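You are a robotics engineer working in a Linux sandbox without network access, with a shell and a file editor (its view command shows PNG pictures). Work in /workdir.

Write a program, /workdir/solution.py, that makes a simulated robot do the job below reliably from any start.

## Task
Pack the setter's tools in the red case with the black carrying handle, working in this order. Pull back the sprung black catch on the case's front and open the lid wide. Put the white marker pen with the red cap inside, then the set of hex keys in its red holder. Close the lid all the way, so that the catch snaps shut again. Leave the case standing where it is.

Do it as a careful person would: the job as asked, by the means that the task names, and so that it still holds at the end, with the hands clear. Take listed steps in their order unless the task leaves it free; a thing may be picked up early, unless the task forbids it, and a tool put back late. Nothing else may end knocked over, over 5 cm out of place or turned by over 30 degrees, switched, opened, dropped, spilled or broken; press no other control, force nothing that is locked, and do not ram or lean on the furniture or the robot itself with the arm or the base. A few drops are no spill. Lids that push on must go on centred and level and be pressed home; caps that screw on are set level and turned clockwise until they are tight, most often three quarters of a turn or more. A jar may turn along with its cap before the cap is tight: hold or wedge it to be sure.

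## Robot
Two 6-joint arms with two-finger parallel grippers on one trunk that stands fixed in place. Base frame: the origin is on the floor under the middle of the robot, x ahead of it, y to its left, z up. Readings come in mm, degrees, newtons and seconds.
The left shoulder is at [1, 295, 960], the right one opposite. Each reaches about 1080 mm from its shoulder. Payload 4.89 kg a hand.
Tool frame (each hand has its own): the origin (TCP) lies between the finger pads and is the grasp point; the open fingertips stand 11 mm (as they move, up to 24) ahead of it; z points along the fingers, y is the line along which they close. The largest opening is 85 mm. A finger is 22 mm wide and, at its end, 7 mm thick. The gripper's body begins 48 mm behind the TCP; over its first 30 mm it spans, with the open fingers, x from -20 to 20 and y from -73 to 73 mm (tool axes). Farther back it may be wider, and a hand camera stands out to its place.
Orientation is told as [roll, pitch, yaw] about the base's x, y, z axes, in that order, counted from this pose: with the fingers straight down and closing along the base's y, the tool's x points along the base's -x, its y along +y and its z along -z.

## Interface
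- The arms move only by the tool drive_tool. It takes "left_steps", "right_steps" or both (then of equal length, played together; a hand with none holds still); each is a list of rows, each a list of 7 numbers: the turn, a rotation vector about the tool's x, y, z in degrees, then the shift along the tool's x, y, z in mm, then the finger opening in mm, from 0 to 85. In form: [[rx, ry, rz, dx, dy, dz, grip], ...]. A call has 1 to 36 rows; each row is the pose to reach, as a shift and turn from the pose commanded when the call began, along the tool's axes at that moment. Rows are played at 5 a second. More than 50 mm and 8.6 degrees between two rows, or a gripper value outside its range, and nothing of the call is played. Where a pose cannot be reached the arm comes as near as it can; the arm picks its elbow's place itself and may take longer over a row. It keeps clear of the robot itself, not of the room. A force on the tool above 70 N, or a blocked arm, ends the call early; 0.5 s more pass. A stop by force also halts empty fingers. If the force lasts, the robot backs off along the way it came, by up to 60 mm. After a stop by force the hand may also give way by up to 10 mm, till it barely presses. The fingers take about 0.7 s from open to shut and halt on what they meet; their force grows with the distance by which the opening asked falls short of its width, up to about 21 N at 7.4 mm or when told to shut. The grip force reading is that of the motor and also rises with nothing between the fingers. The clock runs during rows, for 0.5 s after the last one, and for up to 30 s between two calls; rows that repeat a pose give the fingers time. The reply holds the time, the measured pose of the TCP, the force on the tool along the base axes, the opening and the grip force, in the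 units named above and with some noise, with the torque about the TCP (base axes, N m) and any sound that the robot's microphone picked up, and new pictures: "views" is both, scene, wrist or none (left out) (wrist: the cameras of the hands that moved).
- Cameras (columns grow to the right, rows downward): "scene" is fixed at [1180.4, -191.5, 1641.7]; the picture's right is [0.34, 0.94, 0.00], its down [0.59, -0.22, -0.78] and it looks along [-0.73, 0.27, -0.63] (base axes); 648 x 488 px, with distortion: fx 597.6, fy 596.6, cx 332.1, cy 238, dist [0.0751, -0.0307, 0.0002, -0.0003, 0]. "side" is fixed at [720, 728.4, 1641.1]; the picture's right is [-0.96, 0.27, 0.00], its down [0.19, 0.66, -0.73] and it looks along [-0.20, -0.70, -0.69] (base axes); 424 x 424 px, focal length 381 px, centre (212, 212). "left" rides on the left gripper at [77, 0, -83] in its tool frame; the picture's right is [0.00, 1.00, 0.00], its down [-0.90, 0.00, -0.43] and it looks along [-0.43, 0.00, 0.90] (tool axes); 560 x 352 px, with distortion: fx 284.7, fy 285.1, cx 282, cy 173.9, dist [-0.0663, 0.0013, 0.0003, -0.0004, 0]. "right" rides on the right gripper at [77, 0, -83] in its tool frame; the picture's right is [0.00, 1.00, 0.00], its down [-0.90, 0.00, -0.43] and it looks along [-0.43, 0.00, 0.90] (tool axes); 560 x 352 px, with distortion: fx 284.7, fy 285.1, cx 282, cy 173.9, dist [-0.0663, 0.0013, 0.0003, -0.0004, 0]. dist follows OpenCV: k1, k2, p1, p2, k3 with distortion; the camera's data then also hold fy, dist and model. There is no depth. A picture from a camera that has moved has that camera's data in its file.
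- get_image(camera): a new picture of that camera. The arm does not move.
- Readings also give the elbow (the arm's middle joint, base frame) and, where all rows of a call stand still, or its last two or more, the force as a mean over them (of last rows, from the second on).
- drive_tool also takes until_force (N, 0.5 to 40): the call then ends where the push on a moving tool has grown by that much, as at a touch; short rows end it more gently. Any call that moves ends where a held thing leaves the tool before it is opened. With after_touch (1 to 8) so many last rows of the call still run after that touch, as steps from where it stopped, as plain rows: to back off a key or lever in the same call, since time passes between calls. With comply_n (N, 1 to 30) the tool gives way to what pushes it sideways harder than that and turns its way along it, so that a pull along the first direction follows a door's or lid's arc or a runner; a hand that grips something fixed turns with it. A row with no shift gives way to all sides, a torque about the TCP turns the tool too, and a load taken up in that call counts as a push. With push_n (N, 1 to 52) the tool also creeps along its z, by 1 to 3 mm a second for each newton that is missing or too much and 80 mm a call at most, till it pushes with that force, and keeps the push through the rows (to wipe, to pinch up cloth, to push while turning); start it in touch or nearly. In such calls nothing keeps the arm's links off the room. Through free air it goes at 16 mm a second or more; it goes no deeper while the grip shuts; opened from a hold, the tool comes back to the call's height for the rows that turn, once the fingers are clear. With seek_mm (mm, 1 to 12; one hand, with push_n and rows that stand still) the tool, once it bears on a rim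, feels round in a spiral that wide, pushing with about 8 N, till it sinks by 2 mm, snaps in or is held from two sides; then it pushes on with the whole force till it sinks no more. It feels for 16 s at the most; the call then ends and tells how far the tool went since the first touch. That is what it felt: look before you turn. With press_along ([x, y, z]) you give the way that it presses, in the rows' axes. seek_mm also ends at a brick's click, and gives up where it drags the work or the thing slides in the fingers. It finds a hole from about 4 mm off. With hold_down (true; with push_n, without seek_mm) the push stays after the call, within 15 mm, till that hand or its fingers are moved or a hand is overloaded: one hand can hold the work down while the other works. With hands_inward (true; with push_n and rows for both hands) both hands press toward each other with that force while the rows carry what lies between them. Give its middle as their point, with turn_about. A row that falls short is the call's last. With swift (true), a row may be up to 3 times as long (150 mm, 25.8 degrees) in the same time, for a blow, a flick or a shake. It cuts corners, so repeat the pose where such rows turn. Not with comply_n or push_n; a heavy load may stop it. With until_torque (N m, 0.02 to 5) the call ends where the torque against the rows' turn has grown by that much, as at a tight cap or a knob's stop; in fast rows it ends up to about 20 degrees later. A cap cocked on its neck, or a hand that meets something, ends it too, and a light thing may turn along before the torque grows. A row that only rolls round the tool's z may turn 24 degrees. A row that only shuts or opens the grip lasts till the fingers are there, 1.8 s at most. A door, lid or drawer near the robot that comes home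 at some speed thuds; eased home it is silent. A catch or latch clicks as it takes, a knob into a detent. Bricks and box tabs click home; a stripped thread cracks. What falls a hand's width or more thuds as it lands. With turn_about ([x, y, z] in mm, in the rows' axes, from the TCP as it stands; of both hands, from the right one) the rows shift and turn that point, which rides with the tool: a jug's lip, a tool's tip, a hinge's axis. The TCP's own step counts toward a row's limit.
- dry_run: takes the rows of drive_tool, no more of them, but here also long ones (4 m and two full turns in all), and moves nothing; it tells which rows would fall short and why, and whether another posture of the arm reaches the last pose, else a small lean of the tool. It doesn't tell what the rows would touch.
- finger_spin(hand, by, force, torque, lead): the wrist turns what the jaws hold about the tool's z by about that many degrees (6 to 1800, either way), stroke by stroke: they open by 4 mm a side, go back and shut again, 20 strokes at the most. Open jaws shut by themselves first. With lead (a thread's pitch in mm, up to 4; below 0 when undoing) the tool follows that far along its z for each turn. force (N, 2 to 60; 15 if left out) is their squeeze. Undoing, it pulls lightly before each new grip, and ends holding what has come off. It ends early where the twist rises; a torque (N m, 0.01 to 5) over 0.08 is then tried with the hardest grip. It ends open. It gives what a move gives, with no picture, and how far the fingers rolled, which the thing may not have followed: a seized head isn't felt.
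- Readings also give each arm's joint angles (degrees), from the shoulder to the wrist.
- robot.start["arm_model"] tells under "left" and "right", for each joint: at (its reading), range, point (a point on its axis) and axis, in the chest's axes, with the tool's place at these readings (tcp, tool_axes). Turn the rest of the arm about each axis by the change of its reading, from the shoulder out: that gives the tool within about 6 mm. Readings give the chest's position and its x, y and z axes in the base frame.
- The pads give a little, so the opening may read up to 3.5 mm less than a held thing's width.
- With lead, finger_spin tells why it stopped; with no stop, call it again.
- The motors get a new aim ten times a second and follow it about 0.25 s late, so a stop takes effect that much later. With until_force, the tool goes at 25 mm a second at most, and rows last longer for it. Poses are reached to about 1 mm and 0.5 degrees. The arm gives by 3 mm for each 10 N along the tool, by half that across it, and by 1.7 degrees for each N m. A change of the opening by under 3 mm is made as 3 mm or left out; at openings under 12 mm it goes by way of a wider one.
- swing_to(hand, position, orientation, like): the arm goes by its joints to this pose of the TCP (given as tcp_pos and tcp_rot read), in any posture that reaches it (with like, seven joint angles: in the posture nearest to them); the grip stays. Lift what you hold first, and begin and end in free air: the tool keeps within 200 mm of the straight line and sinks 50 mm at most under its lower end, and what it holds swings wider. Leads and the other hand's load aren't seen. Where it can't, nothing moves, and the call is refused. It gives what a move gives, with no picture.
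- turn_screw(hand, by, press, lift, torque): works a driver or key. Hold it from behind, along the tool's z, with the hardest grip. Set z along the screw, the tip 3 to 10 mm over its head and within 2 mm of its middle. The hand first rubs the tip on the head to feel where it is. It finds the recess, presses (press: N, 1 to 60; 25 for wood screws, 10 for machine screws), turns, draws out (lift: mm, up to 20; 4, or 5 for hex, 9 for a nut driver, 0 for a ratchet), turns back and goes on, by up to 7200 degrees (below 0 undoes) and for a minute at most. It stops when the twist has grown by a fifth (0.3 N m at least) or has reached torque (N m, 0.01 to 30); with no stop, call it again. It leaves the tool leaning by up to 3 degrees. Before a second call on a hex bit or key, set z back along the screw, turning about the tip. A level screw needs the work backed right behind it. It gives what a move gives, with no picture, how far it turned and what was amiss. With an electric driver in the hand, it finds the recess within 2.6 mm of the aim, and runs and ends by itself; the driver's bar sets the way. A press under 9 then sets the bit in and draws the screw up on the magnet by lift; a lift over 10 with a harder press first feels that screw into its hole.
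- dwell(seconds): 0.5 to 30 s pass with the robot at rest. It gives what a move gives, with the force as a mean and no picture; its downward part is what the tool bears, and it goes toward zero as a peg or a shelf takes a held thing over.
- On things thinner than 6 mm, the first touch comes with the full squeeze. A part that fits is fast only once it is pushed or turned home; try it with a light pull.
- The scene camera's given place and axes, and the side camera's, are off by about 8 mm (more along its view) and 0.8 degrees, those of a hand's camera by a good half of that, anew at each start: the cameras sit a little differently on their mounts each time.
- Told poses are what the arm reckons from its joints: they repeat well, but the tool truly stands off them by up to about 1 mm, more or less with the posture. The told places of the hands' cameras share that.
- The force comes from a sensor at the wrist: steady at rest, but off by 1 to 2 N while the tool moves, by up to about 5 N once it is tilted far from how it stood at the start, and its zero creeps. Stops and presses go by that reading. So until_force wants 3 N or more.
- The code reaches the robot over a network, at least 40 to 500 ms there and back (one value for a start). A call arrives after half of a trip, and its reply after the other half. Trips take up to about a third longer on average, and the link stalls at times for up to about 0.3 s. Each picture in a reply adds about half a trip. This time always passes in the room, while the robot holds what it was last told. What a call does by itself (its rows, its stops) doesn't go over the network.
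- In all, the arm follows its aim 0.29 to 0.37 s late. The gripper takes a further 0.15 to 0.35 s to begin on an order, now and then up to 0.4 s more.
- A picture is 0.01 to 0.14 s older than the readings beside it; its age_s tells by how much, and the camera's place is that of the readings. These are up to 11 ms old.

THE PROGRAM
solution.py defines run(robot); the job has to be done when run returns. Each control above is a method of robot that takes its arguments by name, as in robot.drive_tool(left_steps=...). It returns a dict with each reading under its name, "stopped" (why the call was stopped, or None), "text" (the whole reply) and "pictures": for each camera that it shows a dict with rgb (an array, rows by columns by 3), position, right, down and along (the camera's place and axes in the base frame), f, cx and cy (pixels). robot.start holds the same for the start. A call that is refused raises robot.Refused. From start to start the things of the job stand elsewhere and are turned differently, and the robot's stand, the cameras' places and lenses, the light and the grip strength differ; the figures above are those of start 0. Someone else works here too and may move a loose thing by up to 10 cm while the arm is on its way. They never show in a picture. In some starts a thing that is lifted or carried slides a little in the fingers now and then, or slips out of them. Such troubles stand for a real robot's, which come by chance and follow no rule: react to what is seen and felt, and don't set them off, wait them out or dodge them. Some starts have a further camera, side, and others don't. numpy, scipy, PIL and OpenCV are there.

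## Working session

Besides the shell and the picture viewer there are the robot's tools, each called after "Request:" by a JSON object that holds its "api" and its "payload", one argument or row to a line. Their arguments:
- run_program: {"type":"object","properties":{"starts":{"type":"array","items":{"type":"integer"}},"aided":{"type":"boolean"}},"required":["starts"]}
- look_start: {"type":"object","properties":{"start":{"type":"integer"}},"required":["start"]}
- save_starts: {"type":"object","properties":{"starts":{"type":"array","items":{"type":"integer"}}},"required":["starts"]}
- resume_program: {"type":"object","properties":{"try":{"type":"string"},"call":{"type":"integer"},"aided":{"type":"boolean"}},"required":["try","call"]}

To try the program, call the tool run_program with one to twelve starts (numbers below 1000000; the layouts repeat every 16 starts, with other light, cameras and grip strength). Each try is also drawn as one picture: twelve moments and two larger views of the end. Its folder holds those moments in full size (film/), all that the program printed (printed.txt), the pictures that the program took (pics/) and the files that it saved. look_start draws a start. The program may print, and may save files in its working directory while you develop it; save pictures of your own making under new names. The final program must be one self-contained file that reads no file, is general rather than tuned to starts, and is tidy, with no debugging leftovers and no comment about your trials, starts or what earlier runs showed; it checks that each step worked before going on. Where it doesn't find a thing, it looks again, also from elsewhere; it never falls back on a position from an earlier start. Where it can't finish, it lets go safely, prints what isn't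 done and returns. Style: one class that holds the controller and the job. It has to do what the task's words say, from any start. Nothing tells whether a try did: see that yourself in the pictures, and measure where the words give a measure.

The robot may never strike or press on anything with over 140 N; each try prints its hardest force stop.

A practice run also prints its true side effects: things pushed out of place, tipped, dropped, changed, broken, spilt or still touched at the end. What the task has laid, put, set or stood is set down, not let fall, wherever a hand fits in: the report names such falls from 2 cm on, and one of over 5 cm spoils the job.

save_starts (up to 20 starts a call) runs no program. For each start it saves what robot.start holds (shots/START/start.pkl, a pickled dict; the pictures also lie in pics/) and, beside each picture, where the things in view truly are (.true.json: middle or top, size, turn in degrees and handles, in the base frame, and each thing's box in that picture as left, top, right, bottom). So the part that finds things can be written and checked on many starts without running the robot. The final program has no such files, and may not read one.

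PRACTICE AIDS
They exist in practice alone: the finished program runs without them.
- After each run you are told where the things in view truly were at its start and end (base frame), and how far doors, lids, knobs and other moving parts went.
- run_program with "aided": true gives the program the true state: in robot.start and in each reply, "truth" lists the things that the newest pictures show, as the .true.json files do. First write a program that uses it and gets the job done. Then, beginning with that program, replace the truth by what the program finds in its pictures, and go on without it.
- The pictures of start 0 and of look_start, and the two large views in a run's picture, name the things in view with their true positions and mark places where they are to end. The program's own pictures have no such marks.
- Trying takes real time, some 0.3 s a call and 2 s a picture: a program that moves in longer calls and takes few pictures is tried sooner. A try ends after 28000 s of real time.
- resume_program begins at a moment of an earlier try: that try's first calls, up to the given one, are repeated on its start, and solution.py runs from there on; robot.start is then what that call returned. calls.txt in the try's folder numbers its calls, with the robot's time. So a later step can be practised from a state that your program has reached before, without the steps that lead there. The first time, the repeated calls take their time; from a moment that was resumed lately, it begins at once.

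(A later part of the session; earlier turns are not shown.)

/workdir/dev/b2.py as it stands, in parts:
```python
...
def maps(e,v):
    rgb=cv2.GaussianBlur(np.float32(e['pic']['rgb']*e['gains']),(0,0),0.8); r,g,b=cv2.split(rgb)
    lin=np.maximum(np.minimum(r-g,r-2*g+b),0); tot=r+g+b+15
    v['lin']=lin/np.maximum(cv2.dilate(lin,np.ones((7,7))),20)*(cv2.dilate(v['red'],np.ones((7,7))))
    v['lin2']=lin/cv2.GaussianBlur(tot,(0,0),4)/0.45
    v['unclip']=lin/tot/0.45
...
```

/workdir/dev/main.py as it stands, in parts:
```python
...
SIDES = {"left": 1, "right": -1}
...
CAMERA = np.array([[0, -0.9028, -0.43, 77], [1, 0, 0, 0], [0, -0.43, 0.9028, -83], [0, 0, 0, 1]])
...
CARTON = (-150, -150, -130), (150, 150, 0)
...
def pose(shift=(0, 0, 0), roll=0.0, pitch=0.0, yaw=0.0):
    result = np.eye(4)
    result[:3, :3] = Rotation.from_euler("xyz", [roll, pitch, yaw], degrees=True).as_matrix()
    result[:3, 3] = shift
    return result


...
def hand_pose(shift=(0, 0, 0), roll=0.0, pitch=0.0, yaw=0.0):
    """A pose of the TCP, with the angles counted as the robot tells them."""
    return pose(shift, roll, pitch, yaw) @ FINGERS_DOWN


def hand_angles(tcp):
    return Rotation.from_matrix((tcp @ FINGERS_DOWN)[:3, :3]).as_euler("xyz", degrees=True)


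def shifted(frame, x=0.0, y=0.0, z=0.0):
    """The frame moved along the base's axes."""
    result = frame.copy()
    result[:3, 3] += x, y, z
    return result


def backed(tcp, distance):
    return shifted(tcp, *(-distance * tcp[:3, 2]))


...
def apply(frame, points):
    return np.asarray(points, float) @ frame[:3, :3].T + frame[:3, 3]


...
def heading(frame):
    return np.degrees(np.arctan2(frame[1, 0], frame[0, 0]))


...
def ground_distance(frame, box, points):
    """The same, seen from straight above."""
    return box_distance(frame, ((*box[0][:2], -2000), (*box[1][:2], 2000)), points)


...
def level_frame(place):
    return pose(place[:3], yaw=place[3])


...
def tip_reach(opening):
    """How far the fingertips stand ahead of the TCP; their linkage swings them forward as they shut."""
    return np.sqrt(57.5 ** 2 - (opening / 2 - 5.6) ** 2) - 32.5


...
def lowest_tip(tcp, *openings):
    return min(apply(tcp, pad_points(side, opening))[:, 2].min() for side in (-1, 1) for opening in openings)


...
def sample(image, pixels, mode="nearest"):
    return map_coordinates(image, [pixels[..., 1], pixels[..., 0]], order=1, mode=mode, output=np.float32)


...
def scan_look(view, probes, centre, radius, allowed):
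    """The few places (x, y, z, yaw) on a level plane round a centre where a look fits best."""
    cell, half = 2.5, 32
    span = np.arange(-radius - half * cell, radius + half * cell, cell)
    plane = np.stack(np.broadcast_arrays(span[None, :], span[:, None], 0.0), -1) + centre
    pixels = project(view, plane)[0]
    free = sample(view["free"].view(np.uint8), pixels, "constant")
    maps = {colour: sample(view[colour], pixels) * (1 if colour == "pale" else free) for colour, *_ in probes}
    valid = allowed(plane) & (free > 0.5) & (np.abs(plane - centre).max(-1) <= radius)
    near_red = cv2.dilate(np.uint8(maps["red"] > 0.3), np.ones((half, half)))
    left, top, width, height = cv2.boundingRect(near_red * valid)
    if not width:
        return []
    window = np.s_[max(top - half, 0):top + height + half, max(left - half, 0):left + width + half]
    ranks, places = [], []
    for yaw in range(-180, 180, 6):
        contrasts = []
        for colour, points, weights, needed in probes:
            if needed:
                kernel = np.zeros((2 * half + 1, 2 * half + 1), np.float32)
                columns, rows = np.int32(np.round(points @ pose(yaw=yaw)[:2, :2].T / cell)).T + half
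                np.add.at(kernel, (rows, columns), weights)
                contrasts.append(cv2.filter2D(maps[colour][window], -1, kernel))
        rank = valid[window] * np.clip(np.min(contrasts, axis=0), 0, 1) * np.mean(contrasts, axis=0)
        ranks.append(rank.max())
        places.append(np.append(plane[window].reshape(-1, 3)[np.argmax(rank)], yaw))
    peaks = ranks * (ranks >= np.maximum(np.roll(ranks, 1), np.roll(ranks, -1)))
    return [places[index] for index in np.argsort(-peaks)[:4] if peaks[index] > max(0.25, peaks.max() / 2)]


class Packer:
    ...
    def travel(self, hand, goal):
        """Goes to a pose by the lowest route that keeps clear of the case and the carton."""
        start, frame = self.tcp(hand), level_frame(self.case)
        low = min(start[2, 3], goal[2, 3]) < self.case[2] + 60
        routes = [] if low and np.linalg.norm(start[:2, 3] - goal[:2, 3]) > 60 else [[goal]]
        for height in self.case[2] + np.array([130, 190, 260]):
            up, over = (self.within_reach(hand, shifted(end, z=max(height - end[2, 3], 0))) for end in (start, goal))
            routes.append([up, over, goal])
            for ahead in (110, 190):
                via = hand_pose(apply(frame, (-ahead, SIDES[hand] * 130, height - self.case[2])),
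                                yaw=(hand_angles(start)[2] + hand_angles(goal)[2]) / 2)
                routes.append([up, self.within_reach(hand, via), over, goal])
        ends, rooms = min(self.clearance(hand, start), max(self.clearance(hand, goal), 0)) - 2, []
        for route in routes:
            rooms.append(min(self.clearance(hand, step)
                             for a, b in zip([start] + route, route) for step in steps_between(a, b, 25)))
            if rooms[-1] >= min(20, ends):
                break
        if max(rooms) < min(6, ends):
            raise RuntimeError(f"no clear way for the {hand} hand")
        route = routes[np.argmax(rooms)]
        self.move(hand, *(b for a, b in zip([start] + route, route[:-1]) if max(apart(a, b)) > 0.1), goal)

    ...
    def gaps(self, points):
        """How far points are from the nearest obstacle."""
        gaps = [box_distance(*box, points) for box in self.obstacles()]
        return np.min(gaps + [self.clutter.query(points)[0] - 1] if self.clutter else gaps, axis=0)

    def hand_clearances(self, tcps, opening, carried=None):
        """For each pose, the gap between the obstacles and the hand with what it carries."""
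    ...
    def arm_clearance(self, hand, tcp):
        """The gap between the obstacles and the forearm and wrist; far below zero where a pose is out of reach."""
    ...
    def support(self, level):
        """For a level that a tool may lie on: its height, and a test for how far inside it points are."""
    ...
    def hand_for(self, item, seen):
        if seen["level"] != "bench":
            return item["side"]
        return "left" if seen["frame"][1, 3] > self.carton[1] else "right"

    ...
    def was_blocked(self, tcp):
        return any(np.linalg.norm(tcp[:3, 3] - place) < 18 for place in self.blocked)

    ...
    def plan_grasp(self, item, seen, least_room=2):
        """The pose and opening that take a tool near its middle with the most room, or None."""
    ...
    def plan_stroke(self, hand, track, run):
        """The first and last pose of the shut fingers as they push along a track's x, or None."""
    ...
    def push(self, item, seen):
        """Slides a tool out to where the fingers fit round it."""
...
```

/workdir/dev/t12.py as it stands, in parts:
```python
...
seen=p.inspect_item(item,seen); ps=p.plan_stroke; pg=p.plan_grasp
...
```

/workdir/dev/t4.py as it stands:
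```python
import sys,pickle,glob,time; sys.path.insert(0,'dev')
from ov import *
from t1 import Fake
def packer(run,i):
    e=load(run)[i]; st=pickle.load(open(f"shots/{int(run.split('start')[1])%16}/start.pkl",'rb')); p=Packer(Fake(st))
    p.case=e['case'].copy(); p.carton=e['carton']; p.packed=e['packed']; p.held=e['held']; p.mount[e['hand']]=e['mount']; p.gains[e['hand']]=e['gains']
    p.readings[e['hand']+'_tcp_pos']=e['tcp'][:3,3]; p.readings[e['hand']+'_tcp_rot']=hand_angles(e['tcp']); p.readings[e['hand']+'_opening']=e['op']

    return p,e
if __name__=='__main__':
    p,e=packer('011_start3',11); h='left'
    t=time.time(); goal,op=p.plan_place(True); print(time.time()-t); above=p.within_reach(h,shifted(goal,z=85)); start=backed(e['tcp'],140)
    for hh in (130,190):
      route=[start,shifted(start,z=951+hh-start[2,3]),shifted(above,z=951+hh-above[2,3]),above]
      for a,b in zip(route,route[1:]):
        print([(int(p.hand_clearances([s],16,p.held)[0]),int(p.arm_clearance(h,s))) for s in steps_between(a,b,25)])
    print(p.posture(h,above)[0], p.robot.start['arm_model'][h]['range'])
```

```bash
cd /workdir; sed -n 960,1380p dev/main.py
```

```text
                              for angles in ((0, 0, CATCH_PITCH), (0, LID_OPEN, pitch)))
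                if shut and wide and self.posture(hand, self.catch_pose(0, LID_OPEN, pitch)):
                    bends[hand] = wide[0][3]
            if bends:
                hand = max(bends, key=bends.get)
                self.park(*set(SIDES) - {hand})
                return hand, pitch
        raise RuntimeError("the lid is out of reach")

    def pinch_catch(self, hand, lid, pitch):
        """Aims from close by, takes the catch by its sides and returns an opening that lets it swivel."""
        self.opening[hand] = WIDE
        for _ in range(3):
            self.travel(hand, backed(self.catch_pose(0, lid, pitch), 45))
            before = self.catch_pose(0, lid, pitch)
            if not self.measure_case(self.look(hand), search=False):
                raise RuntimeError("the case is not where it was")
            if apart(before, self.catch_pose(0, lid, pitch))[0] < 8:
                break
        self.case[4] = lid
        goal = self.catch_pose(0, lid, pitch)
        self.opening[hand] = CATCH_WIDTH + 22
        self.move(hand, backed(goal, 20), stride=10)
        if self.feel(hand, goal, 4) > 4:
            raise RuntimeError("the fingers met something before the catch")
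        width = self.set_opening(hand, 0)
        if abs(width - CATCH_WIDTH) > 3:
            raise RuntimeError(f"the fingers shut to {width:.0f} mm, not on the catch")
        # The squeeze is full at 7.4 mm short of the width and falls off evenly; it eases by 3 mm or not at all.
        squeeze = self.readings[hand + "_grip_force"]
        return width - np.clip(7.4 * 18 / squeeze, 3, 4.2) if squeeze > 19 else 0

    def swing_lid(self, hand, stages):
        """Leads the pinched catch through stages of (catch angle, lid angle, hand pitch)."""
        angles = [step for a, b in zip(stages, stages[1:])
                  for step in np.linspace(a, b, 1 + int(np.ceil(np.abs(np.subtract(a, b)).max() / 3)))[1:]]
        self.follow(hand, [self.catch_pose(*step) for step in angles])
        if abs(self.readings[hand + "_opening"] - CATCH_WIDTH) > 3:
            raise RuntimeError("the catch slipped out of the fingers")
        self.case[4] = stages[-1][1]

    def release_catch(self, hand):
        self.set_opening(hand, CATCH_WIDTH + 22)
        self.move(hand, backed(self.tcp(hand), 45), stride=15)
        self.opening[hand] = WIDE

    def open_lid(self):
        """Pulls the catch back and carries the lid by it till it leans on its stop."""
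        hand, pitch = self.choose_lid_hand()
        self.survey_case(hand)
        if self.case[4] == LID_OPEN:
            return
        light = self.pinch_catch(hand, 0, CATCH_PITCH)
        pulled, ajar = (CATCH_FREE, 0, CATCH_PITCH + CATCH_FREE), (0, 18, CATCH_PITCH + 18)
        lifted = CATCH_FREE, 6, CATCH_PITCH + CATCH_FREE + 6
        self.swing_lid(hand, [(0, 0, CATCH_PITCH), pulled])
        self.swing_lid(hand, [pulled, lifted, ajar])
        standing = self.case.copy()
        if not self.measure_case(self.look(hand), search=False) or abs(self.case[4] - ajar[1]) > 8:
            self.case = standing
            self.swing_lid(hand, [ajar, lifted, pulled])
            raise RuntimeError("the lid did not come free of the case")
        self.case = standing
        self.set_opening(hand, light)
        self.swing_lid(hand, [ajar, (0, LID_OPEN - 3, pitch)])
        self.case[4] = LID_OPEN
        self.release_catch(hand)
        self.survey_case(hand)
        if self.case[4] != LID_OPEN:
            raise RuntimeError("the lid did not stay open")

    def close_lid(self):
        """Lowers the lid by its catch and lets the catch snap in."""
        hand, pitch = self.choose_lid_hand()
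        self.survey_case(hand)
        self.clicked = False
        if self.case[4] > 0:
            self.set_opening(hand, self.pinch_catch(hand, LID_OPEN, pitch))
            # The catch turns with the hand as far as its stop; from there on it swivels between the pads.
            self.swing_lid(hand, [(0, LID_OPEN, pitch), (CATCH_WIDE, LID_OPEN - CATCH_WIDE, pitch),
                                  (CATCH_WIDE, 0, CATCH_PITCH + 5)])
            self.release_catch(hand)
        if not (self.is_shut(hand) and self.clicked):
            self.press_lid(hand)
            if not self.is_shut(hand):
                raise RuntimeError("the lid does not go all the way down")

    def is_shut(self, hand):
        """Whether, seen from the front, the lid lies on the body."""
        self.opening[hand] = WIDE
        self.travel(hand, backed(self.catch_pose(0, 0, CATCH_PITCH), 45))
        if not self.measure_case(self.look(hand), (0,), search=False):
            raise RuntimeError("the shut case cannot be made out")
        gap, self.case[4] = self.case[4], 0
        return gap < 1.2

    def press_lid(self, hand):
        """Presses on the lid between the catch and the handle."""
        touch = self.within_reach(hand, level_frame(self.case) @ hand_pose((-42, 0, LID[1][2] + tip_reach(15))))
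        self.opening[hand] = 15
        self.travel(hand, backed(touch, 45))
        self.feel(hand, backed(touch, -8), 15)
        self.move(hand, backed(touch, 45))

    # The tools

    def hand_for(self, item, seen):
        if seen["level"] != "bench":
            return item["side"]
        return "left" if seen["frame"][1, 3] > self.carton[1] else "right"

    def is_inside(self, seen):
        return (box_distance(level_frame(self.case), BODY, apply(seen["frame"], corners(seen["box"]))) < 3).all()

    def was_blocked(self, tcp):
        return any(np.linalg.norm(tcp[:3, 3] - place) < 18 for place in self.blocked)

    def approach(self, hand, goal, back):
        """Creeps along the fingers to a distance from a pose, and remembers the pose if something is in the way."""
        if self.feel(hand, backed(goal, back)) > 8:
            self.blocked.append(goal[:3, 3])
            raise RuntimeError("the fingers met something on their way down")

    def plan_grasp(self, item, seen, least_room=2):
        """The pose and opening that take a tool near its middle with the most room, or None."""
        hand, frame, (_, half) = self.hand_for(item, seen), seen["frame"], seen["box"]
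        width, wanted = 2 * half[1], item["grips"][self.misses // 2 % 3]
        flips = {flip: abs((heading(frame) + flip + 180) % 360 - 180) for flip in (0, 180)}
        slope = np.degrees(np.arcsin(frame[2, 0]))

        def cost(choice):
            flip, roll, pitch, along, slack = choice
            return (0.4 * abs(roll) + 0.3 * abs(pitch) + 0.3 * abs(along - wanted) + 0.02 * flips[flip] - 0.2 * slack
                    + 0.2 * max(abs(pitch - slope * np.cos(np.radians(flip))) - 30, 0))

        def comfort(room):
            return 2 * min(room, 6) + min(room, 10) + 0.3 * min(room, 25)

        best, plan = -np.inf, None
        for choice in sorted(itertools.product([flip for flip in flips if flips[flip] < 135],
                                               (0, -8, 8, -16, 16, -24, 24), (0, -12, 12, -25, 25),
                                               item["grips"], (22, 10)), key=cost):
            if comfort(np.inf) - cost(choice) <= best:
                break
            flip, roll, pitch, along, slack = choice
            grip = hand_pose((along, 0, 0), roll, pitch, flip)
            tcp = frame @ backed(grip, (lowest_tip(grip, width, width + slack) + half[2] - item["tips"]) / grip[2, 2])
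            if self.was_blocked(tcp) or self.hand_clearances([tcp], width)[0] < 0:
                continue
            room = self.hand_clearances([backed(tcp, back) for back in (0, 12, *range(25, 200, 25))], width + slack).min()
            if room > least_room and comfort(room) - cost(choice) > best and all(
                    self.arm_clearance(hand, backed(tcp, back)) > 5 for back in (0, 70, 140)):
                best, plan = comfort(room) - cost(choice), (tcp, width + slack)
        return plan

    def plan_stroke(self, hand, track, run):
        """The first and last pose of the shut fingers as they push along a track's x, or None."""
        best, plan = -np.inf, None
        for turn, lean, aside in itertools.product((-90, 90), (0, -10, 10, -17, 17, -24, 24, -32, 32), range(-8, 9, 4)):
            tip = pose(roll=lean) @ hand_pose(yaw=turn) @ pose((0, 0, -tip_reach(0)))
            stroke = [track @ shifted(tip, x - 8, aside, 3.5 - lowest_tip(tip, 0)) for x in np.linspace(-6, run, 12)]
            ways = [backed(end, back) for end in (stroke[0], stroke[-1]) for back in (15, 30, 55, 80, 110, 140)]
            room = self.hand_clearances(stroke + ways, 0).min()
            merit = min(room, 8) - 0.05 * abs(lean) - 0.4 * abs(aside)
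            if room > 1 and merit > best and not self.was_blocked(stroke[0]) and abs(hand_angles(stroke[0])[2]) < 140:
                if all(self.arm_clearance(hand, tcp) > 5 for tcp in (stroke[0], stroke[-1], ways[5], ways[-1])):
                    best, plan = merit, (stroke[0], stroke[-1])
        return plan

    def plan_push(self, item, seen):
        """The shortest stroke that slides a tool lengthwise to where it can be taken, else one toward the robot."""
        floor, half, carton = self.support(seen["level"])[0], seen["box"][1], level_frame(self.carton)
        flat = pose((*seen["frame"][:2, 3], floor + half[2]), yaw=heading(seen["frame"]))
        nearest, plan = flat[0, 3] - 30, None
        for run, end, swerve in itertools.product(range(40, 221, 20), (0, 180), (0, -5, 5)):
            foot, tip = apply(flat @ pose(yaw=end), [(-half[0], 0, -half[2]), (half[0], 0, 0)])
            track = pose(foot, yaw=heading(flat) + end + swerve)
            there, ahead = shifted(flat, *run * track[:3, 0]), np.linspace(tip, tip + run * track[:3, 0], 30)
            # The tool has to stay on what bears it; the bench is known to reach as far as the carton's front.
            borne = (apply(np.linalg.inv(carton), there[:3, 3])[0] > CARTON[0][0] if seen["level"] == "bench" else
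                     ground_distance(carton, CARTON, there[:3, 3]) < -15)
            if borne and self.gaps(ahead).min() > half[1] - 5:
                stroke = self.plan_stroke(self.hand_for(item, seen), track, run)
                if stroke and self.plan_grasp(item, {**seen, "frame": there}, least_room=8):
                    return stroke
                if stroke and there[0, 3] < nearest - 5:
                    nearest, plan = there[0, 3], stroke
        return plan

    def push(self, item, seen):
        """Slides a tool out to where the fingers fit round it."""
        hand, stroke = self.hand_for(item, seen), self.plan_push(item, seen)
        if stroke is None:
            self.blocked = []
            raise RuntimeError(f"there is no room to take the {item['name']}")
        first, last = stroke
        self.opening[hand] = 0
        self.travel(hand, backed(first, 140))
        self.move(hand, backed(first, 110))
        self.approach(hand, first, 0)
        if self.feel(hand, last, 7) > apart(first, last)[0] - 15:
            self.blocked.append(first[:3, 3])
        way = first[:3, 3] - last[:3, 3]
        free = shifted(self.tcp(hand), *(5 * way / np.linalg.norm(way)))
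        self.move(hand, free, backed(free, 140), stride=15)

    def pick(self, item, seen):
        """Closes in on a tool, looking again on the way, and grips it."""
        hand = self.hand_for(item, seen)
        self.park(*set(SIDES) - {hand})
        for back in (140, 70, 70, 70, 70):
            plan = self.plan_grasp(item, seen)
            if plan is None:
                raise RuntimeError(f"there is no room to take the {item['name']}")
            goal, self.opening[hand] = plan
            if back < 140 and max(apart(self.tcp(hand), backed(goal, back))) < 6:
                break
            self.travel(hand, backed(goal, back))
            seen = self.track_item(self.look(hand), item, seen)
            if not seen:
                raise RuntimeError(f"the {item['name']} is no longer where it was")
        self.misses += 1
        self.approach(hand, goal, 30)
        if match_look(self.look(hand), seen["probes"], seen["frame"] @ seen["face"])[1] < 0.3:
            raise RuntimeError(f"the {item['name']} has been moved")
        # The fingertips feel for what the tool lies on and rise from there to their height.
        rise = lowest_tip(np.linalg.inv(seen["frame"]) @ goal, self.opening[hand]) + seen["box"][1][2]
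        self.approach(hand, goal, -rise - 3)
        goal = backed(self.tcp(hand), rise)
        self.move(hand, goal)
        width = self.set_opening(hand, 0)
        if not any(-4 < width - way["width"] < 9 for way in item["ways"]):
            raise RuntimeError(f"the fingers shut to {width:.0f} mm, not on the {item['name']}")
        lying = np.linalg.inv(goal) @ seen["frame"]
        ends = np.sign(-lying[0, 0])
        seat = (pose((lying[0, 3], 0, lying[2, 3]), pitch=np.degrees(np.arcsin(ends * lying[2, 0])))
                @ FINGERS_DOWN @ pose(yaw=90 - 90 * ends))
        self.held = {**seen, "item": item, "hand": hand, "width": width, "seat": seat, "origin": goal}
        sits = self.measure_seat(self.look(hand)) and apart(seat, self.held["seat"])[0] < 12
        if not sits and self.misses < 3:
            self.held = None
            raise RuntimeError(f"the {item['name']} sits badly in the fingers")
        self.misses = 0

    def plan_place(self, keep_free, floor=WALL):
        """The pose that lays the carried tool in the case with the most room, and the opening that lets it go."""
        held, frame = self.held, level_frame(self.case)
        hand, seat, opening = held["hand"], held["seat"], held["width"] + 9
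        tilt = np.degrees(np.arcsin(-seat[2, 0] * np.sign(seat[0, 0])))
        spots, plans = np.mgrid[-24:25:4, -68:69:4].reshape(2, -1).T, []
        for yaw, pitch in itertools.product(range(-70, 71, 10), {0, round(-tilt / 2), round(-tilt)}):
            turn = hand_pose(pitch=pitch, yaw=yaw)
            lowest = min(apply(turn @ seat, corners(held["box"]))[:, 2].min(), lowest_tip(turn, held["width"]))
            tcps = [frame @ shifted(turn, *spot - (turn @ seat)[:2, 3], floor - lowest) for spot in spots]
            rooms = self.hand_clearances(tcps, opening, held)
            ranks = (np.minimum(rooms, 14) + 0.05 * rooms - 0.25 * abs(pitch + tilt) - 0.02 * abs(yaw + self.case[3])
                     + 0.15 * keep_free * SIDES[hand] * spots[:, 1])
            plans += [(ranks[k], rooms[k], tcps[k]) for k in np.argsort(-ranks)[:4]]
        best, goal = -np.inf, None
        for rank, room, tcp in sorted(plans, key=lambda plan: -plan[0]):
            if rank < best:
                break
            leaned = self.within_reach(hand, tcp)
            way_down = self.hand_clearances([shifted(leaned, z=z) for z in range(0, 130, 15)], opening, held)
            least = min(self.arm_clearance(hand, leaned), *way_down)
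            rank -= 0.7 * apart(tcp, leaned)[1] + max(0, min(room, 14) - least)
            if least > 2 and rank > best:
                best, goal = rank, leaned
        if goal is not None:
            return goal, opening
        if self.packed and floor == WALL:
            # It may rest on what is in the case already.
            return self.plan_place(keep_free, WALL + 4 + max(2 * box[1][2] for _, box in self.packed.values()))
        raise RuntimeError(f"there is no room in the case for the {held['item']['name']}")

    def lift(self):
        """Lifts the gripped tool and points it at the bench's edge, so that it cannot roll off if it drops."""
        hand, origin = self.held["hand"], self.held["origin"]
        raised = backed(origin, 70)
        square = self.within_reach(hand, hand_pose(raised[:3, 3] + (0, 0, 15)))
        if self.held["level"] != "bench":
            self.move(hand, backed(origin, 85), stride=25)
        elif all(self.clearance(hand, step) > 10 for step in steps_between(raised, square, 25)):
            self.move(hand, raised, square, stride=25)
        else:
            self.move(hand, backed(origin, 140), stride=25)

    def place(self, keep_free):
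        """Lifts the gripped tool, lowers it into the case till the floor bears it, and lets go."""
        hand = self.held["hand"]
        goal, opening = self.plan_place(keep_free)
        self.lift()
        for _ in range(4):
            above = self.within_reach(hand, shifted(goal, z=BODY[1][2] + 20))
            self.travel(hand, above)
            planned = self.held["seat"], level_frame(self.case)
            view = self.look(hand)
            self.measure_seat(view)
            if not (self.measure_case(view, search=False) or self.measure_case(view)):
                self.survey_case(hand)
                self.travel(hand, above)
            if self.case[4] != LID_OPEN:
                raise RuntimeError("the lid is not open")
            if max(*apart(planned[0], self.held["seat"]), *apart(planned[1], level_frame(self.case))) < 6:
                if self.feel(hand, shifted(goal, z=-30), 4) < 46:
                    self.held = None
                    self.set_opening(hand, opening)
                    self.move(hand, shifted(self.tcp(hand), z=3), above, stride=15)
                    return
                self.move(hand, above, stride=15)
            goal, opening = self.plan_place(keep_free)
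        raise RuntimeError(f"the {self.held['item']['name']} does not go down into the case")

    def pack(self, item, keep_free):
        """Brings a tool into the case and makes sure that it lies there."""
        if self.case[4] != LID_OPEN:
            self.open_lid()
        seen, hand = self.search_item(item), item["side"]
        for _ in range(4):
            if self.is_inside(seen) or self.plan_grasp(item, seen):
                break
            self.push(item, seen)
            seen = self.search_item(item)
        # A tool that fell in or was held by its end is laid anew, where the fingers fit round it.
        for _ in range(2):
            if not self.is_inside(seen) or self.misses < 2 and self.plan_grasp(item, seen):
                self.pick(item, seen)
                hand, off_centre = self.held["hand"], abs(self.held["seat"][0, 3]) > 25
                self.place(keep_free)
            else:
                off_centre = False
            self.clutter = None
            seen = self.find_item(self.look_inside(hand), item, ["case"], self.case, 110)
            if not seen or not self.is_inside(seen):
                self.dropped[item["name"]] = self.case[:3]
                raise RuntimeError(f"the {item['name']} is not seen in the case")
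            if not (keep_free and off_centre):
                break
        self.packed[item["name"]] = np.linalg.inv(level_frame(self.case)) @ seen["frame"], seen["box"]

    # The job

    def find_case(self):
        """Finds the case and its carton and calibrates both hands' cameras."""
        if self.case is None:
            pictures = self.robot.start["pictures"]
            views = [make_view(pictures[name], self.gains[name]) for name in pictures if name not in SIDES]
        else:
            views = self.room_views()
        if not self.spot_case(views) and not self.spot_case(views + [self.look(hand) for hand in SIDES]):
            raise RuntimeError("no red case is in view")
        for hand in SIDES:
            self.calibrate(hand)
        views = [self.look(hand) for hand in SIDES]
        hand = self.choose_lid_hand()[0]
        views.append(self.survey_case(hand))
        # The height shows best from the front.
        self.travel(hand, backed(self.catch_pose(0, 0, CATCH_PITCH), 60))
        if not self.measure_case(self.look(hand), search=False):
            raise RuntimeError("the case's front cannot be made out")
        self.measure_carton(views)

    def let_go(self):
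        """Sets down what is carried, opens the fingers and draws both hands back."""
        if self.held:
            hand, origin = self.held["hand"], self.held["origin"]
            try:
                self.travel(hand, backed(origin, 140))
                self.move(hand, backed(origin, 50))
            except RuntimeError as trouble:
                print(f"Cannot take it back: {trouble}.")
            if self.held:
                self.held = None
                tcp = self.tcp(hand)
                self.feel(hand, shifted(tcp, z=origin[2, 3] - tcp[2, 3] - 10), 4)
        for hand in SIDES:
            if self.opening[hand] < WIDE:
                self.set_opening(hand, min(max(self.readings[hand + "_opening"] + 10, self.opening[hand]), WIDE))
            try:
                if self.case is not None and self.tcp(hand)[2, 3] < self.case[2] + 130:
                    self.move(hand, self.within_reach(hand, backed(self.tcp(hand), 110)), stride=20)
            except RuntimeError as trouble:
                print(f"Cannot draw back: {trouble}.")
            self.opening[hand] = WIDE

    def attempt(self, name, step, tries):
        """Repeats a step till it works, the tries are used up or the same thing keeps going wrong."""
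        self.misses, self.blocked, troubles = 0, [], []
        while len(troubles) < tries and troubles[-6:] != troubles[-1:] * 6 or not troubles:
            try:
                step()
                return True
            except (RuntimeError, self.robot.Refused) as trouble:
                print(f"Trouble {name}: {trouble}.")
                troubles.append(str(trouble))
                self.let_go()
        return False

    def run(self):
        steps = [("finding the case", self.find_case, 4),
                 ("opening the lid", self.open_lid, 6),
                 ("packing the marker pen", lambda: self.pack(MARKER, keep_free=True), 16),
                 ("packing the hex key set", lambda: self.pack(HEX_KEYS, keep_free=False), 16),
                 ("closing the lid", self.close_lid, 6),
                 ("clearing the hands", lambda: [self.park(hand) for hand in SIDES], 3)]
        for index, (name, step, tries) in enumerate(steps):
            if not self.attempt(name, step, tries):
                print("Not done: " + ", ".join(name for name, *_ in steps[index:]) + ".")
                return
        print("Done: both tools are in the case and its catch is shut.")


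def run(robot):
    Packer(robot).run()
```

```bash
cd /workdir; cat dev/t15.py; cat dev/drop.py; cat dev/mk.sh dev/mkd.sh; cat dev/dbg.py
```

```text
"""scores find_item on logged views; builds dev/set.pkl once"""
import sys,re,glob,os,time; sys.path.insert(0,'dev')
from t4 import *
from multiprocessing import Pool
cv2.setNumThreads(1)
if not os.path.exists('dev/set.pkl'):
    S=[]
    for d in sorted(glob.glob('runs/01[4589]*')+glob.glob('runs/02[29]*')+glob.glob('runs/0[3-9]*')):
        if not os.path.exists(d+'/log.pkl'): continue
        L=load(d[5:]); done={}
        for i,e in enumerate(L):
            if e['held'] or e['carton'] is None or e['case'][4]!=100 or e['op']<80 or not e.get('truth'): continue
            v=mkview(e); case=level_frame(e['case']); px=project(v,apply(case,[(0,0,0)]))[0][0]
            for item in (MARKER,HEX_KEYS):
                t=e['truth'].get(item['name'])
                if not t: continue
                c=np.array(t['centre']); inside=ground_distance(case,BODY,c)<0 and c[2]>e['case'][2]
                level='case' if inside else 'carton' if c[2]>e['case'][2] else 'bench'
                ends=apply(pose(c,yaw=t['yaw']),[(-60,0,8),(0,0,8),(60,0,8)])
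                p=Packer.__new__(Packer); p.case=e['case']; p.carton=e['carton']
                vis=sample(p.showing(level,v)['free'].view(np.uint8),project(v,ends)[0],'constant').min()>.5 and c[2]>800
                kinds=[('pos',level)] if vis and 150<np.linalg.norm(v['pose'][:3,3]-c)<520 else []
                if not inside and 60<px[0]<500 and 30<px[1]<260 and item is HEX_KEYS and 'marker pen' in e['packed']: kinds.append(('neg','case,rim'))
                for kind,lv in kinds:
                    key=(item['name'],kind,tuple(np.round(c/15))); done[key]=done.get(key,0)+1
                    odd=item is HEX_KEYS and t['tilt']>20
                    if done[key] in ((1,2,3,5) if odd else (1,4,9) if kind=='neg' else (1,4) if lv!='bench' else (1,)) and (lv!='bench' or odd or len(S)%3==0): S.append((d[5:],i,item['name'],kind,lv,e))
    pickle.dump(S,open('dev/set.pkl','wb'))
S=pickle.load(open('dev/set.pkl','rb'))
def job(k):
    run,i,name,kind,lv,e=S[k]; item=MARKER if name[0]=='m' else HEX_KEYS; t=e['truth'][name]; c=np.array(t['centre'])
    p=Packer.__new__(Packer); p.case=e['case']; p.carton=e['carton']; p.packed={k:v for k,v in e['packed'].items() if k!=name}; p.dropped={name:0}
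    r=p.find_item(mkview(e),item,lv.split(','),c if kind=='pos' else p.case,70 if kind=='pos' else 130)
    way=0 if item is MARKER else round(t['tilt']/90)
    return (name[0],kind,lv,way),f'{run}:{i}',r and r['rank'],r and np.linalg.norm(r['frame'][:2,3]-c[:2]),r and abs((heading(r['frame'])-t['yaw']+90)%180-90)
if __name__=='__main__':
    R={}; sel=[k for k in range(len(S)) if len(sys.argv)<2 or S[k][2][0]==sys.argv[1]]
    with Pool(2) as P:
        for key,*r in P.map(job,sel,4): R.setdefault(key if key[1]=='pos' else key[:3],[]).append(r)
    for key in sorted(R):
        rs=R[key]; ranks=np.array([r[1] or 0 for r in rs])
        if key[1]=='neg': print(key,len(rs),'false',[(r[0],round(float(r[1]),2)) for r in rs if r[1]][:8],(ranks>0).sum()); continue
        ok=[r for r in rs if r[1] and r[2]<6]
        print(key,len(rs),'rank',np.percentile(ranks,[0,10,50]).round(2).tolist(),'err',ok and np.percentile([r[2] for r in ok],[50,90]),ok and np.percentile([r[3] for r in ok],[50,90]),'bad',len(rs)-len(ok),[(r[0],r[2] and round(r[2])) for r in rs if r not in ok][:8])


# ---- staged releases, to test the recovery ----
STAGED = 5
_Base = Dbg
class Dbg(_Base):
    def __init__(s, robot):
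        super().__init__(robot); s.rng = np.random.default_rng(int(abs(s.tcp("left")[0, 3]) * 1000) + SEED); s.left = {"marker pen": STAGED, "hex key set": 3}; s.stage = False
    def attempt(s, name, step, tries): return super().attempt(name, step, tries + 5 * ("pack" in name))
    def place(s, *a):
        s.stage = True
        try: super().place(*a)
        finally: s.stage = False
    def play(s, hand, poses, **o):
        if s.stage and s.held and not o and s.left[s.held["item"]["name"]] and len(poses) > 3:
            far = [k for k, q in enumerate(poses[:-1]) if np.linalg.norm(q[:2, 3] - s.case[:2]) < 260 and q[2, 3] > s.case[2] + 70]
            if far:
                k = min(far[s.rng.integers(len(far))], 30); name = s.held["item"]["name"]; s.left[name] -= 1
                origin = np.linalg.inv(s.aim[hand]); chunk = poses[:k + 3]
                rows = [[*Rotation.from_matrix(q[:3, :3]).as_rotvec(degrees=True).tolist(), *q[:3, 3].tolist(), 0.0 if i < k else s.held["width"] + 8] for i, q in enumerate(origin @ np.array(chunk))]
                r = s.robot.drive_tool(**{hand + "_steps": rows}); s.readings.update(r); s.aim[hand] = s.tcp(hand); s.ncall += 1
                r = super().play(hand, [s.aim[hand]] * 4, views="both"); t = s.T.get(name)
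                _last["staged"] = _last.get("staged", 0) + 1
                s.say("STAGED", name, "at", apply(np.linalg.inv(level_frame(s.case)), chunk[k][:3, 3]), "-> case", apply(np.linalg.inv(level_frame(s.case)), t["centre"]), round(t["yaw"] - s.case[3]),
                      "carton", apply(np.linalg.inv(level_frame(s.carton)), t["centre"]), t["yaw"], "tilt", t["tilt"], t["foot_top_z"])
                return r
        return super().play(hand, poses, **o)

_run1 = run
def run(robot):
    global _print
    real = _print
    def quiet(*a, **k):
        if "file" in k: return real(*a, **k)
        import collections
        real("staged", _last.get("staged"), dict(collections.Counter(t[:46] for t in _troubles if "slipped" not in t)))
    _print = quiet; _run1(robot)
#!/bin/bash
cd /workdir; cat dev/main.py dev/dbg.py > solution.py; python3 -c "import ast;ast.parse(open('solution.py').read())"
#!/bin/bash
cd /workdir; (cat dev/main.py dev/dbg.py; echo "SEED = ${1:-0}"; cat dev/drop.py) > solution.py; python3 -c "import ast;ast.parse(open('solution.py').read())"


# ---- development wrapper ----
import time as _time, pickle as _pickle, traceback as _tb
np.set_printoptions(precision=1, suppress=True, linewidth=170)
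_fit_edges = fit_edges
_last = {}; _troubles = []; _print = print
def print(*a, **k):
    if a and isinstance(a[0], str) and a[0].startswith(("Trouble", "Done", "Not done", "Cannot")): _troubles.append(a[0].split(": ")[-1])
    with open("trace.txt", "a") as f: _print(*a, file=f)
def fit_edges(*a, **k):
    r = _fit_edges(*a, **k); _last["agree"] = r[1]; return r

_fit_mount = fit_mount; _shared = shared_rays
def shared_rays(*a):
    r = list(_shared(*a)); _last["pairs"] = [len(q[2]) for q in r]; return r
def fit_mount(*a):
    r = _fit_mount(*a); _last["mount"] = (round(float(r[1]), 2), _last["pairs"]); _pickle.dump((a[1:], r), open(f"cal{int(a[3][0][1, 3] > 0)}.pkl", "wb")); return r

class Dbg(Packer):
    def __init__(s, robot):
        super().__init__(robot); s.T = {}; s.note(robot.start); s.log = []; s.npic = 0; s.ncall = 0
    def note(s, reply):
        for t in reply.get("truth") or []: s.T[t["name"]] = t
    def say(s, *a): print(f"[{s.readings['time_s']:.0f}s c{s.ncall}]", *a)
    def ctrue(s):
        T = s.T
        if "welding tip case" not in T or "tip case lid" not in T: return None
        return T
    def play(s, hand, poses, **o):
        r = super().play(hand, poses, **o); s.note(r); s.ncall += (len(poses) + 35) // 36
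        if r["stopped"] and "until_force" not in o: s.say("STOP", r["stopped"])
        if "heard" in r["text"]: s.say([l for l in r["text"].splitlines() if "heard" in l])
        return r
    def look(s, hand):
        v = super().look(hand)
        s.log.append(dict(hand=hand, call=s.ncall, tcp=s.tcp(hand), op=s.readings[hand + "_opening"], mount=s.mount[hand], gains=s.gains[hand],
            pic=s.readings["pictures"][hand], case=None if s.case is None else s.case.copy(), carton=s.carton, truth=dict(s.T),
            held=s.held and {k: v for k, v in s.held.items() if k != "probes"}, packed=dict(s.packed)))
        return v
    def check_hold(s, hand):
        h = s.held
        try: super().check_hold(hand)
        except RuntimeError:
            tcp = s.tcp(hand)[:3, 3]; t = s.readings["time_s"] - s.tgrip; C = np.linalg.inv(level_frame(s.case))
            s.say("SLIP", h["item"]["name"], "after %.1fs" % t, "from origin", tcp - h["origin"][:3, 3], "in case", apply(C, tcp), s.readings["stopped"]); s.slipped = h["item"]["name"]
            raise
    def calibrate(s, hand):
        super().calibrate(hand)
        e = np.linalg.inv(CAMERA) @ s.mount[hand]
        s.say("cal", hand, e[:3, 3], "rot", [round(float(x), 2) for x in Rotation.from_matrix(e[:3, :3]).as_rotvec(degrees=True)], _last.get("mount"))
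    def measure_case(s, view, *a, **k):
        ok = super().measure_case(view, *a, **k)
        s.say("case L%d" % (len(s.log) - 1), ok, s.case, round(_last["agree"], 2), "lid true", s.T.get("tip case lid", {}).get("now", ""))
        return ok
    def measure_carton(s, views):
        super().measure_carton(views); s.say("carton", s.carton)
    def find_item(s, view, item, levels, centre, radius):
        r = super().find_item(view, item, levels, centre, radius); t = s.T.get(item["name"])
        s.say("find L%d" % (len(s.log) - 1), item["name"], r and (r["level"], r["frame"][:3, 3], round(float(np.degrees(np.arctan2(r["frame"][1, 0], r["frame"][0, 0]))), 1), r["stretch"], round(float(r["rank"]), 2)),
              r and r["face"][2, 3], "true", t and (t.get("centre"), t.get("yaw"), t.get("tilt")))
        return r
    def feel(s, hand, goal, force=5):
        r = super().feel(hand, goal, force); s.say("feel left", round(r, 1), s.readings["stopped"] and "touch", s.readings[hand + "_wrist_force"]); return r
    def set_opening(s, hand, opening):
        r = super().set_opening(hand, opening); s.tgrip = s.readings["time_s"]; s.say("open", hand, round(opening, 1), "->", r, s.readings[hand + "_grip_force"]); return r
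    def plan_grasp(s, item, seen, **k):
        r = super().plan_grasp(item, seen, **k); line = r and (apply(np.linalg.inv(seen["frame"]), r[0][:3, 3]).round().tolist(), hand_angles(r[0]).round().tolist(), float(r[1]))
        if not k and (not r or line != _last.get("grasp")): s.say("grasp", line, r and round(float(s.hand_clearances([r[0]], r[1])[0]), 1))
        _last["grasp"] = line; return r
    def plan_push(s, item, seen):
        r = super().plan_push(item, seen); s.say("push", r and ([apply(np.linalg.inv(seen["frame"]), q[:3, 3]) for q in r], hand_angles(r[0]), "room", s.hand_clearances(r, 0))); return r
    def inspect_item(s, item, rough):
        r = super().inspect_item(item, rough); t = s.T.get(item["name"]); s.log[-1]["clutter"] = s.clutter and s.clutter.data; s.log[-1]["seen"] = r
        s.say("inspect L%d" % (len(s.log) - 1), r and (r["level"], r["frame"][:3, 3], round(float(heading(r["frame"]))), "slope", round(float(np.degrees(np.arcsin(r["frame"][2, 0]))))), "clutter", s.clutter and s.clutter.n, "true", t and (t.get("centre"), t.get("yaw"), t.get("tilt"), t.get("foot_top_z"))); return r
    def plan_place(s, *a):
        r = super().plan_place(*a)
        if len(a) > 1: s.say("ON TOP")
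        loc = np.linalg.inv(level_frame(s.case)) @ r[0]
        s.say("place", loc[:3, 3], hand_angles(loc), "room", round(s.hand_clearances([r[0]], r[1], s.held)[0], 1)); return r
    def measure_seat(s, view):
        b = s.held["seat"]; r = super().measure_seat(view); a = s.held["seat"]
        s.say("seat L%d" % (len(s.log) - 1), b[:3, 3], "->", a[:3, 3], "tilt", round(np.degrees(np.arcsin(a[2, 0])), 1), r, "true", s.T.get(s.held["item"]["name"]) and apply(np.linalg.inv(s.tcp(s.held["hand"])), s.T[s.held["item"]["name"]]["centre"])); return r

def run(robot):
    p = Dbg(robot); t = _time.process_time()
    try: p.run()
    except Exception: _tb.print_exc(file=__import__("sys").stdout)
    p.say("cpu", round(_time.process_time() - t), "packed", {k: v[0][:3, 3] for k, v in p.packed.items()})
    _print(" ".join(_troubles)[-600:])
    _pickle.dump(p.log, open("log.pkl", "wb"))
```

```bash
cd /workdir; python3 - <<'E'
s=open('dev/main.py').read()
s=s.replace('''    near_red = cv2.dilate(np.uint8(maps["red"] > 0.3), np.ones((half, half)))''','''    near_red = cv2.dilate(np.uint8(sample(view["red"], pixels) * free > 0.3), np.ones((half, half)))''')
open('dev/main.py','w').write(s)
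E
cp dev/main_v5.py solution.py; time python3 dev/t15.py
```

```text
('h', 'neg', 'case,rim') 19 false [('015_start9:41', 1.37), ('015_start9:42', 1.96), ('015_start9:46', 1.66), ('015_start9:51', 1.77), ('029_start217:86', 1.33)] 5
('h', 'pos', 'bench', 0) 4 rank [1.52, 1.52, 1.56] err [3.2 3.7] [0.5 0.7] bad 0 []
('h', 'pos', 'bench', 1) 18 rank [1.73, 1.81, 1.86] err [2.2 2.5] [0.3 1. ] bad 0 []
('h', 'pos', 'carton', 0) 4 rank [1.65, 1.71, 1.86] err [3.  4.3] [0.2 0.8] bad 0 []
('h', 'pos', 'carton', 1) 4 rank [2.1, 2.1, 2.11] err [3.  3.3] [0.2 0.4] bad 0 []
('h', 'pos', 'case', 0) 30 rank [1.56, 1.66, 1.83] err [1.5 2.6] [0.2 0.8] bad 0 []
('h', 'pos', 'case', 1) 7 rank [1.79, 1.88, 2.0] err [1.1 1.4] [0.5 0.5] bad 0 []
('h', 'pos', 'case', 2) 4 rank [1.34, 1.54, 2.01] err [2.5 3.2] [1. 1.] bad 0 []
('m', 'pos', 'bench', 0) 6 rank [1.46, 1.49, 1.71] err [2.1 3.5] [1.  1.1] bad 1 [('014_start1:7', 6)]
('m', 'pos', 'case', 0) 94 rank [1.84, 1.96, 2.18] err [1.8 3.3] [0.5 1.3] bad 0 []
real	6m25.305s
user	12m24.878s
sys	0m0.313s
```

```bash
cd /workdir; cat dev/t13.py; python3 dev/t13.py h 015_start9:41:case,rim 015_start9:42:case,rim 015_start9:51:case,rim 029_start217:86:case,rim
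```

```text
"""t13.py h|m run:idx:levels ... -> sighting overlays"""
import sys,time; sys.path.insert(0,'dev')
from t4 import *
item=HEX_KEYS if sys.argv[1]=='h' else MARKER; ims=[]
for a in sys.argv[2:]:
    run,i,lv=a.split(':'); p,e=packer(run,int(i)); v=mkview(e); p.dropped[item['name']]=0
    r=p.find_item(v,item,lv.split(','),e['tcp'][:3,3]+(60,0,0),330); im=np.ascontiguousarray(e['pic']['rgb'][...,::-1]); t=e['truth'][item['name']]
    print(a,r and (r['level'],r['frame'][:3,3],round(heading(r['frame'])),round(r['rank'],2),r['face'][2,3],len(r['probes'])),t['centre'],t['tilt'])
    if r:
        h=r['box'][1]; q=project(v,apply(r['frame']@r['face'],[(-h[0],-h[1],0),(h[0],-h[1],0),(h[0],h[1],0),(-h[0],h[1],0)]))[0]; cv2.polylines(im,[np.int32(q)],True,(255,255,0))
    ims.append(im)
while len(ims)%2: ims.append(im*0)
cv2.imwrite('view/m.png',np.vstack([np.hstack(ims[k:k+2]) for k in range(0,len(ims),2)]))
015_start9:41:case,rim ('rim', array([ 611.3,  -60.8, 1025.5]), -26, np.float64(1.36), np.float64(18.0), 10) [640.0, -92.0, 968.0] 90
015_start9:42:case,rim ('rim', array([ 636.2,  -57.4, 1025.5]), -26, np.float64(1.97), np.float64(18.0), 10) [640.0, -92.0, 968.0] 90
015_start9:51:case,rim ('rim', array([ 611.9,  -61. , 1025.5]), 154, np.float64(1.11), np.float64(18.0), 10) [640.0, -92.0, 968.0] 90
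029_start217:86:case,rim ('rim', array([ 617.4,  -81.3, 1022. ]), -157, np.float64(1.33), np.float64(12.0), 5) [649.0, -123.0, 964.0] 0
```

```bash
cd /workdir; cp dev/main.py dev/main_v6.py; cat dev/t10.py dev/t12.py; python3 - <<'E'
s=open('dev/main.py').read()
old=s[s.index('    def plan_stroke('):s.index('    def push(self')]
new='''    def plan_stroke(self, hand, track, run):
        """The first and last pose of the shut fingers as they push along a track's x, or None."""
        best, plan = -np.inf, None
        for lean, way, turn, aside in itertools.product((0, 10, 17, 24, 32, 41, 50), (-1, 1), (-90, 90), range(-8, 9, 4)):
            tip = pose(roll=way * lean) @ hand_pose(yaw=turn) @ pose((0, 0, -tip_reach(0)))
            cost = 0.05 * lean + 0.4 * abs(aside)
            if 8 - cost <= best or apply(tip, CAMERA[:3, 3])[2] < 45:
                continue
            first = track @ shifted(tip, -14, aside, 3.5 - lowest_tip(tip, 0))
            stroke = [shifted(first, *x * track[:3, 0]) for x in np.linspace(0, run + 6, 12)]
            ways = [backed(end, back) for end in (first, stroke[-1]) for back in (15, 30, 55, 80, 110, 140)]
            room = min(self.hand_clearances(stroke + ways, 0).min(), 8)
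            if room > 1 and room - cost > best and not self.was_blocked(first) and abs(hand_angles(first)[2]) < 140:
                if all(self.arm_clearance(hand, tcp) > 5 for tcp in (first, stroke[-1], ways[5], ways[-1])):
                    best, plan = room - cost, (first, stroke[-1])
        return plan

    def plan_push(self, item, seen):
        """The shortest stroke that slides a tool lengthwise to where it can be taken, else one toward the robot."""
        floor, half, carton = self.support(seen["level"])[0], seen["box"][1], level_frame(self.carton)
        flat = pose((*seen["frame"][:2, 3], floor + half[2]), yaw=heading(seen["frame"]))
        tracks = [pose(apply(flat @ pose(yaw=end), (-half[0], 0, -half[2])), yaw=heading(flat) + end + swerve)
                  for end, swerve in itertools.product((0, 180), (0, -5, 5))]
        nearest, plan = flat[0, 3] - 30, None
        for run in range(40, 221, 20):
            open_tracks = []
            for track in tracks:
                there = shifted(flat, *run * track[:3, 0])
                ahead = apply(track, [(2 * half[0] + x, 0, half[2]) for x in range(0, run + 1, 5)])
                # The tool has to stay on what bears it; the bench is known to reach as far as the carton's front.
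                borne = (apply(np.linalg.inv(carton), there[:3, 3])[0] > CARTON[0][0] if seen["level"] == "bench" else
                         ground_distance(carton, CARTON, there[:3, 3]) < -15)
                stroke = (borne and self.gaps(ahead).min() > half[1] - 5
                          and self.plan_stroke(self.hand_for(item, seen), track, run))
                if stroke:
                    if self.plan_grasp(item, {**seen, "frame": there}, least_room=8):
                        return stroke
                    if there[0, 3] < nearest - 5:
                        nearest, plan = there[0, 3], stroke
                    open_tracks.append(track)
            tracks = open_tracks
        return plan

'''
s=s.replace(old,new)
open('dev/main.py','w').write(s)
E
python3 dev/t10.py 029_start215:40 022_start211:36 020_start109:5
```

```text
import sys,time; sys.path.insert(0,'dev')
from t4 import *
for a in sys.argv[1:]:
    run,i=a.split(':'); i=int(i); p,e=packer(run,i); L=load(run); seen=e['seen']; item=MARKER if seen['box'][1][0]>60 else HEX_KEYS
    p.ring_views=lambda *a:[mkview(L[k]) for k in range(i-4,i+1)]; p.dropped[item['name']]=0
    seen=p.inspect_item(item,seen); inv=np.linalg.inv(seen['frame']); print(a,seen['frame'][:3,3],heading(seen['frame']))
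    t=time.time(); r=p.plan_grasp(item,seen); print(' grasp',r and (apply(inv,r[0][:3,3]),hand_angles(r[0]),p.hand_clearances([r[0]],r[1])),round(time.time()-t,1))
    t=time.time(); r=p.plan_push(item,seen); print(' push',r and ([q[:3,3] for q in r],hand_angles(r[0]),p.hand_clearances(r,0)),round(time.time()-t,1))
import sys,time; sys.path.insert(0,'dev')
from t4 import *
run,i=sys.argv[1].split(':'); i=int(i); p,e=packer(run,i); L=load(run); seen=e['seen']; item=MARKER if seen['box'][1][0]>60 else HEX_KEYS
p.ring_views=lambda *a:[mkview(L[k]) for k in range(i-4,i+1)]; p.dropped[item['name']]=0
seen=p.inspect_item(item,seen); ps=p.plan_stroke; pg=p.plan_grasp
def a(hand,track,run):
    r=ps(hand,track,run); print(run,round(heading(track)),r and (hand_angles(r[0]),p.hand_clearances(r,0)),end=' | '); return r
def b(item,seen,**k):
    r=pg(item,seen,least_room=2); print('G',seen['frame'][:2,3],r and (hand_angles(r[0]),p.hand_clearances([r[0]],r[1]))); return pg(item,seen,**k)
p.plan_stroke=a; p.plan_grasp=b; p.plan_push(item,seen)
029_start215:40 [524.7 159.9 827.6] 0.0
 grasp None 0.5
 push ([array([606.7, 182.8, 844.2]), array([560.7, 182.8, 844.2])], array([ 0., 50., 90.]), array([11.8, 10.4])) 3.9
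022_start211:36 [815.9 120.8 828.4] -180.0
 grasp (array([-42. ,  -2.8,  19.7]), array([-8.,  0.,  0.]), array([4.2])) 0.9
 push ([array([733.3, 126.8, 848.4]), array([779.1, 130.8, 848.4])], array([ 0., 17., 95.]), array([2.9, 2.2])) 8.6
020_start109:5 [648.2 160.1 828.9] 0.7500000000000071
 grasp None 0.5
 push ([array([729.9, 184.1, 845.5]), array([663.9, 183.2, 845.5])], array([ 0. , 50. , 90.8]), array([9. , 8.1])) 6.5
```

```bash
cd /workdir; python3 - <<'E'
s=open('dev/main.py').read()
s=s.replace('''            for ahead in (110, 190):
                via = hand_pose(apply(frame, (-ahead, SIDES[hand] * 130, height - self.case[2])),''','''            for ahead in (40, 110, 190):
                via = hand_pose(apply(frame, (-ahead, SIDES[hand] * 140, height - self.case[2])),''')
open('dev/main.py','w').write(s)
E
bash dev/mkd.sh 1; cat dev/last.sh
```

```text
#!/bin/bash
# last.sh RUN N: the trace from the last staged drop or slip on
f=/workdir/runs/$1/trace.txt; n=$(grep -n -E "STAGED|SLIP" $f | grep -E "${4:-.}" | tail -${3:-2} | head -1 | cut -d: -f1); tail -n +$n $f | grep -v -E "case L|open (left|right)|heard|slipped out" | sed -e 's/array//g; s/np.float64//g; s/  */ /g' | cut -c1-200 | head -$2
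```

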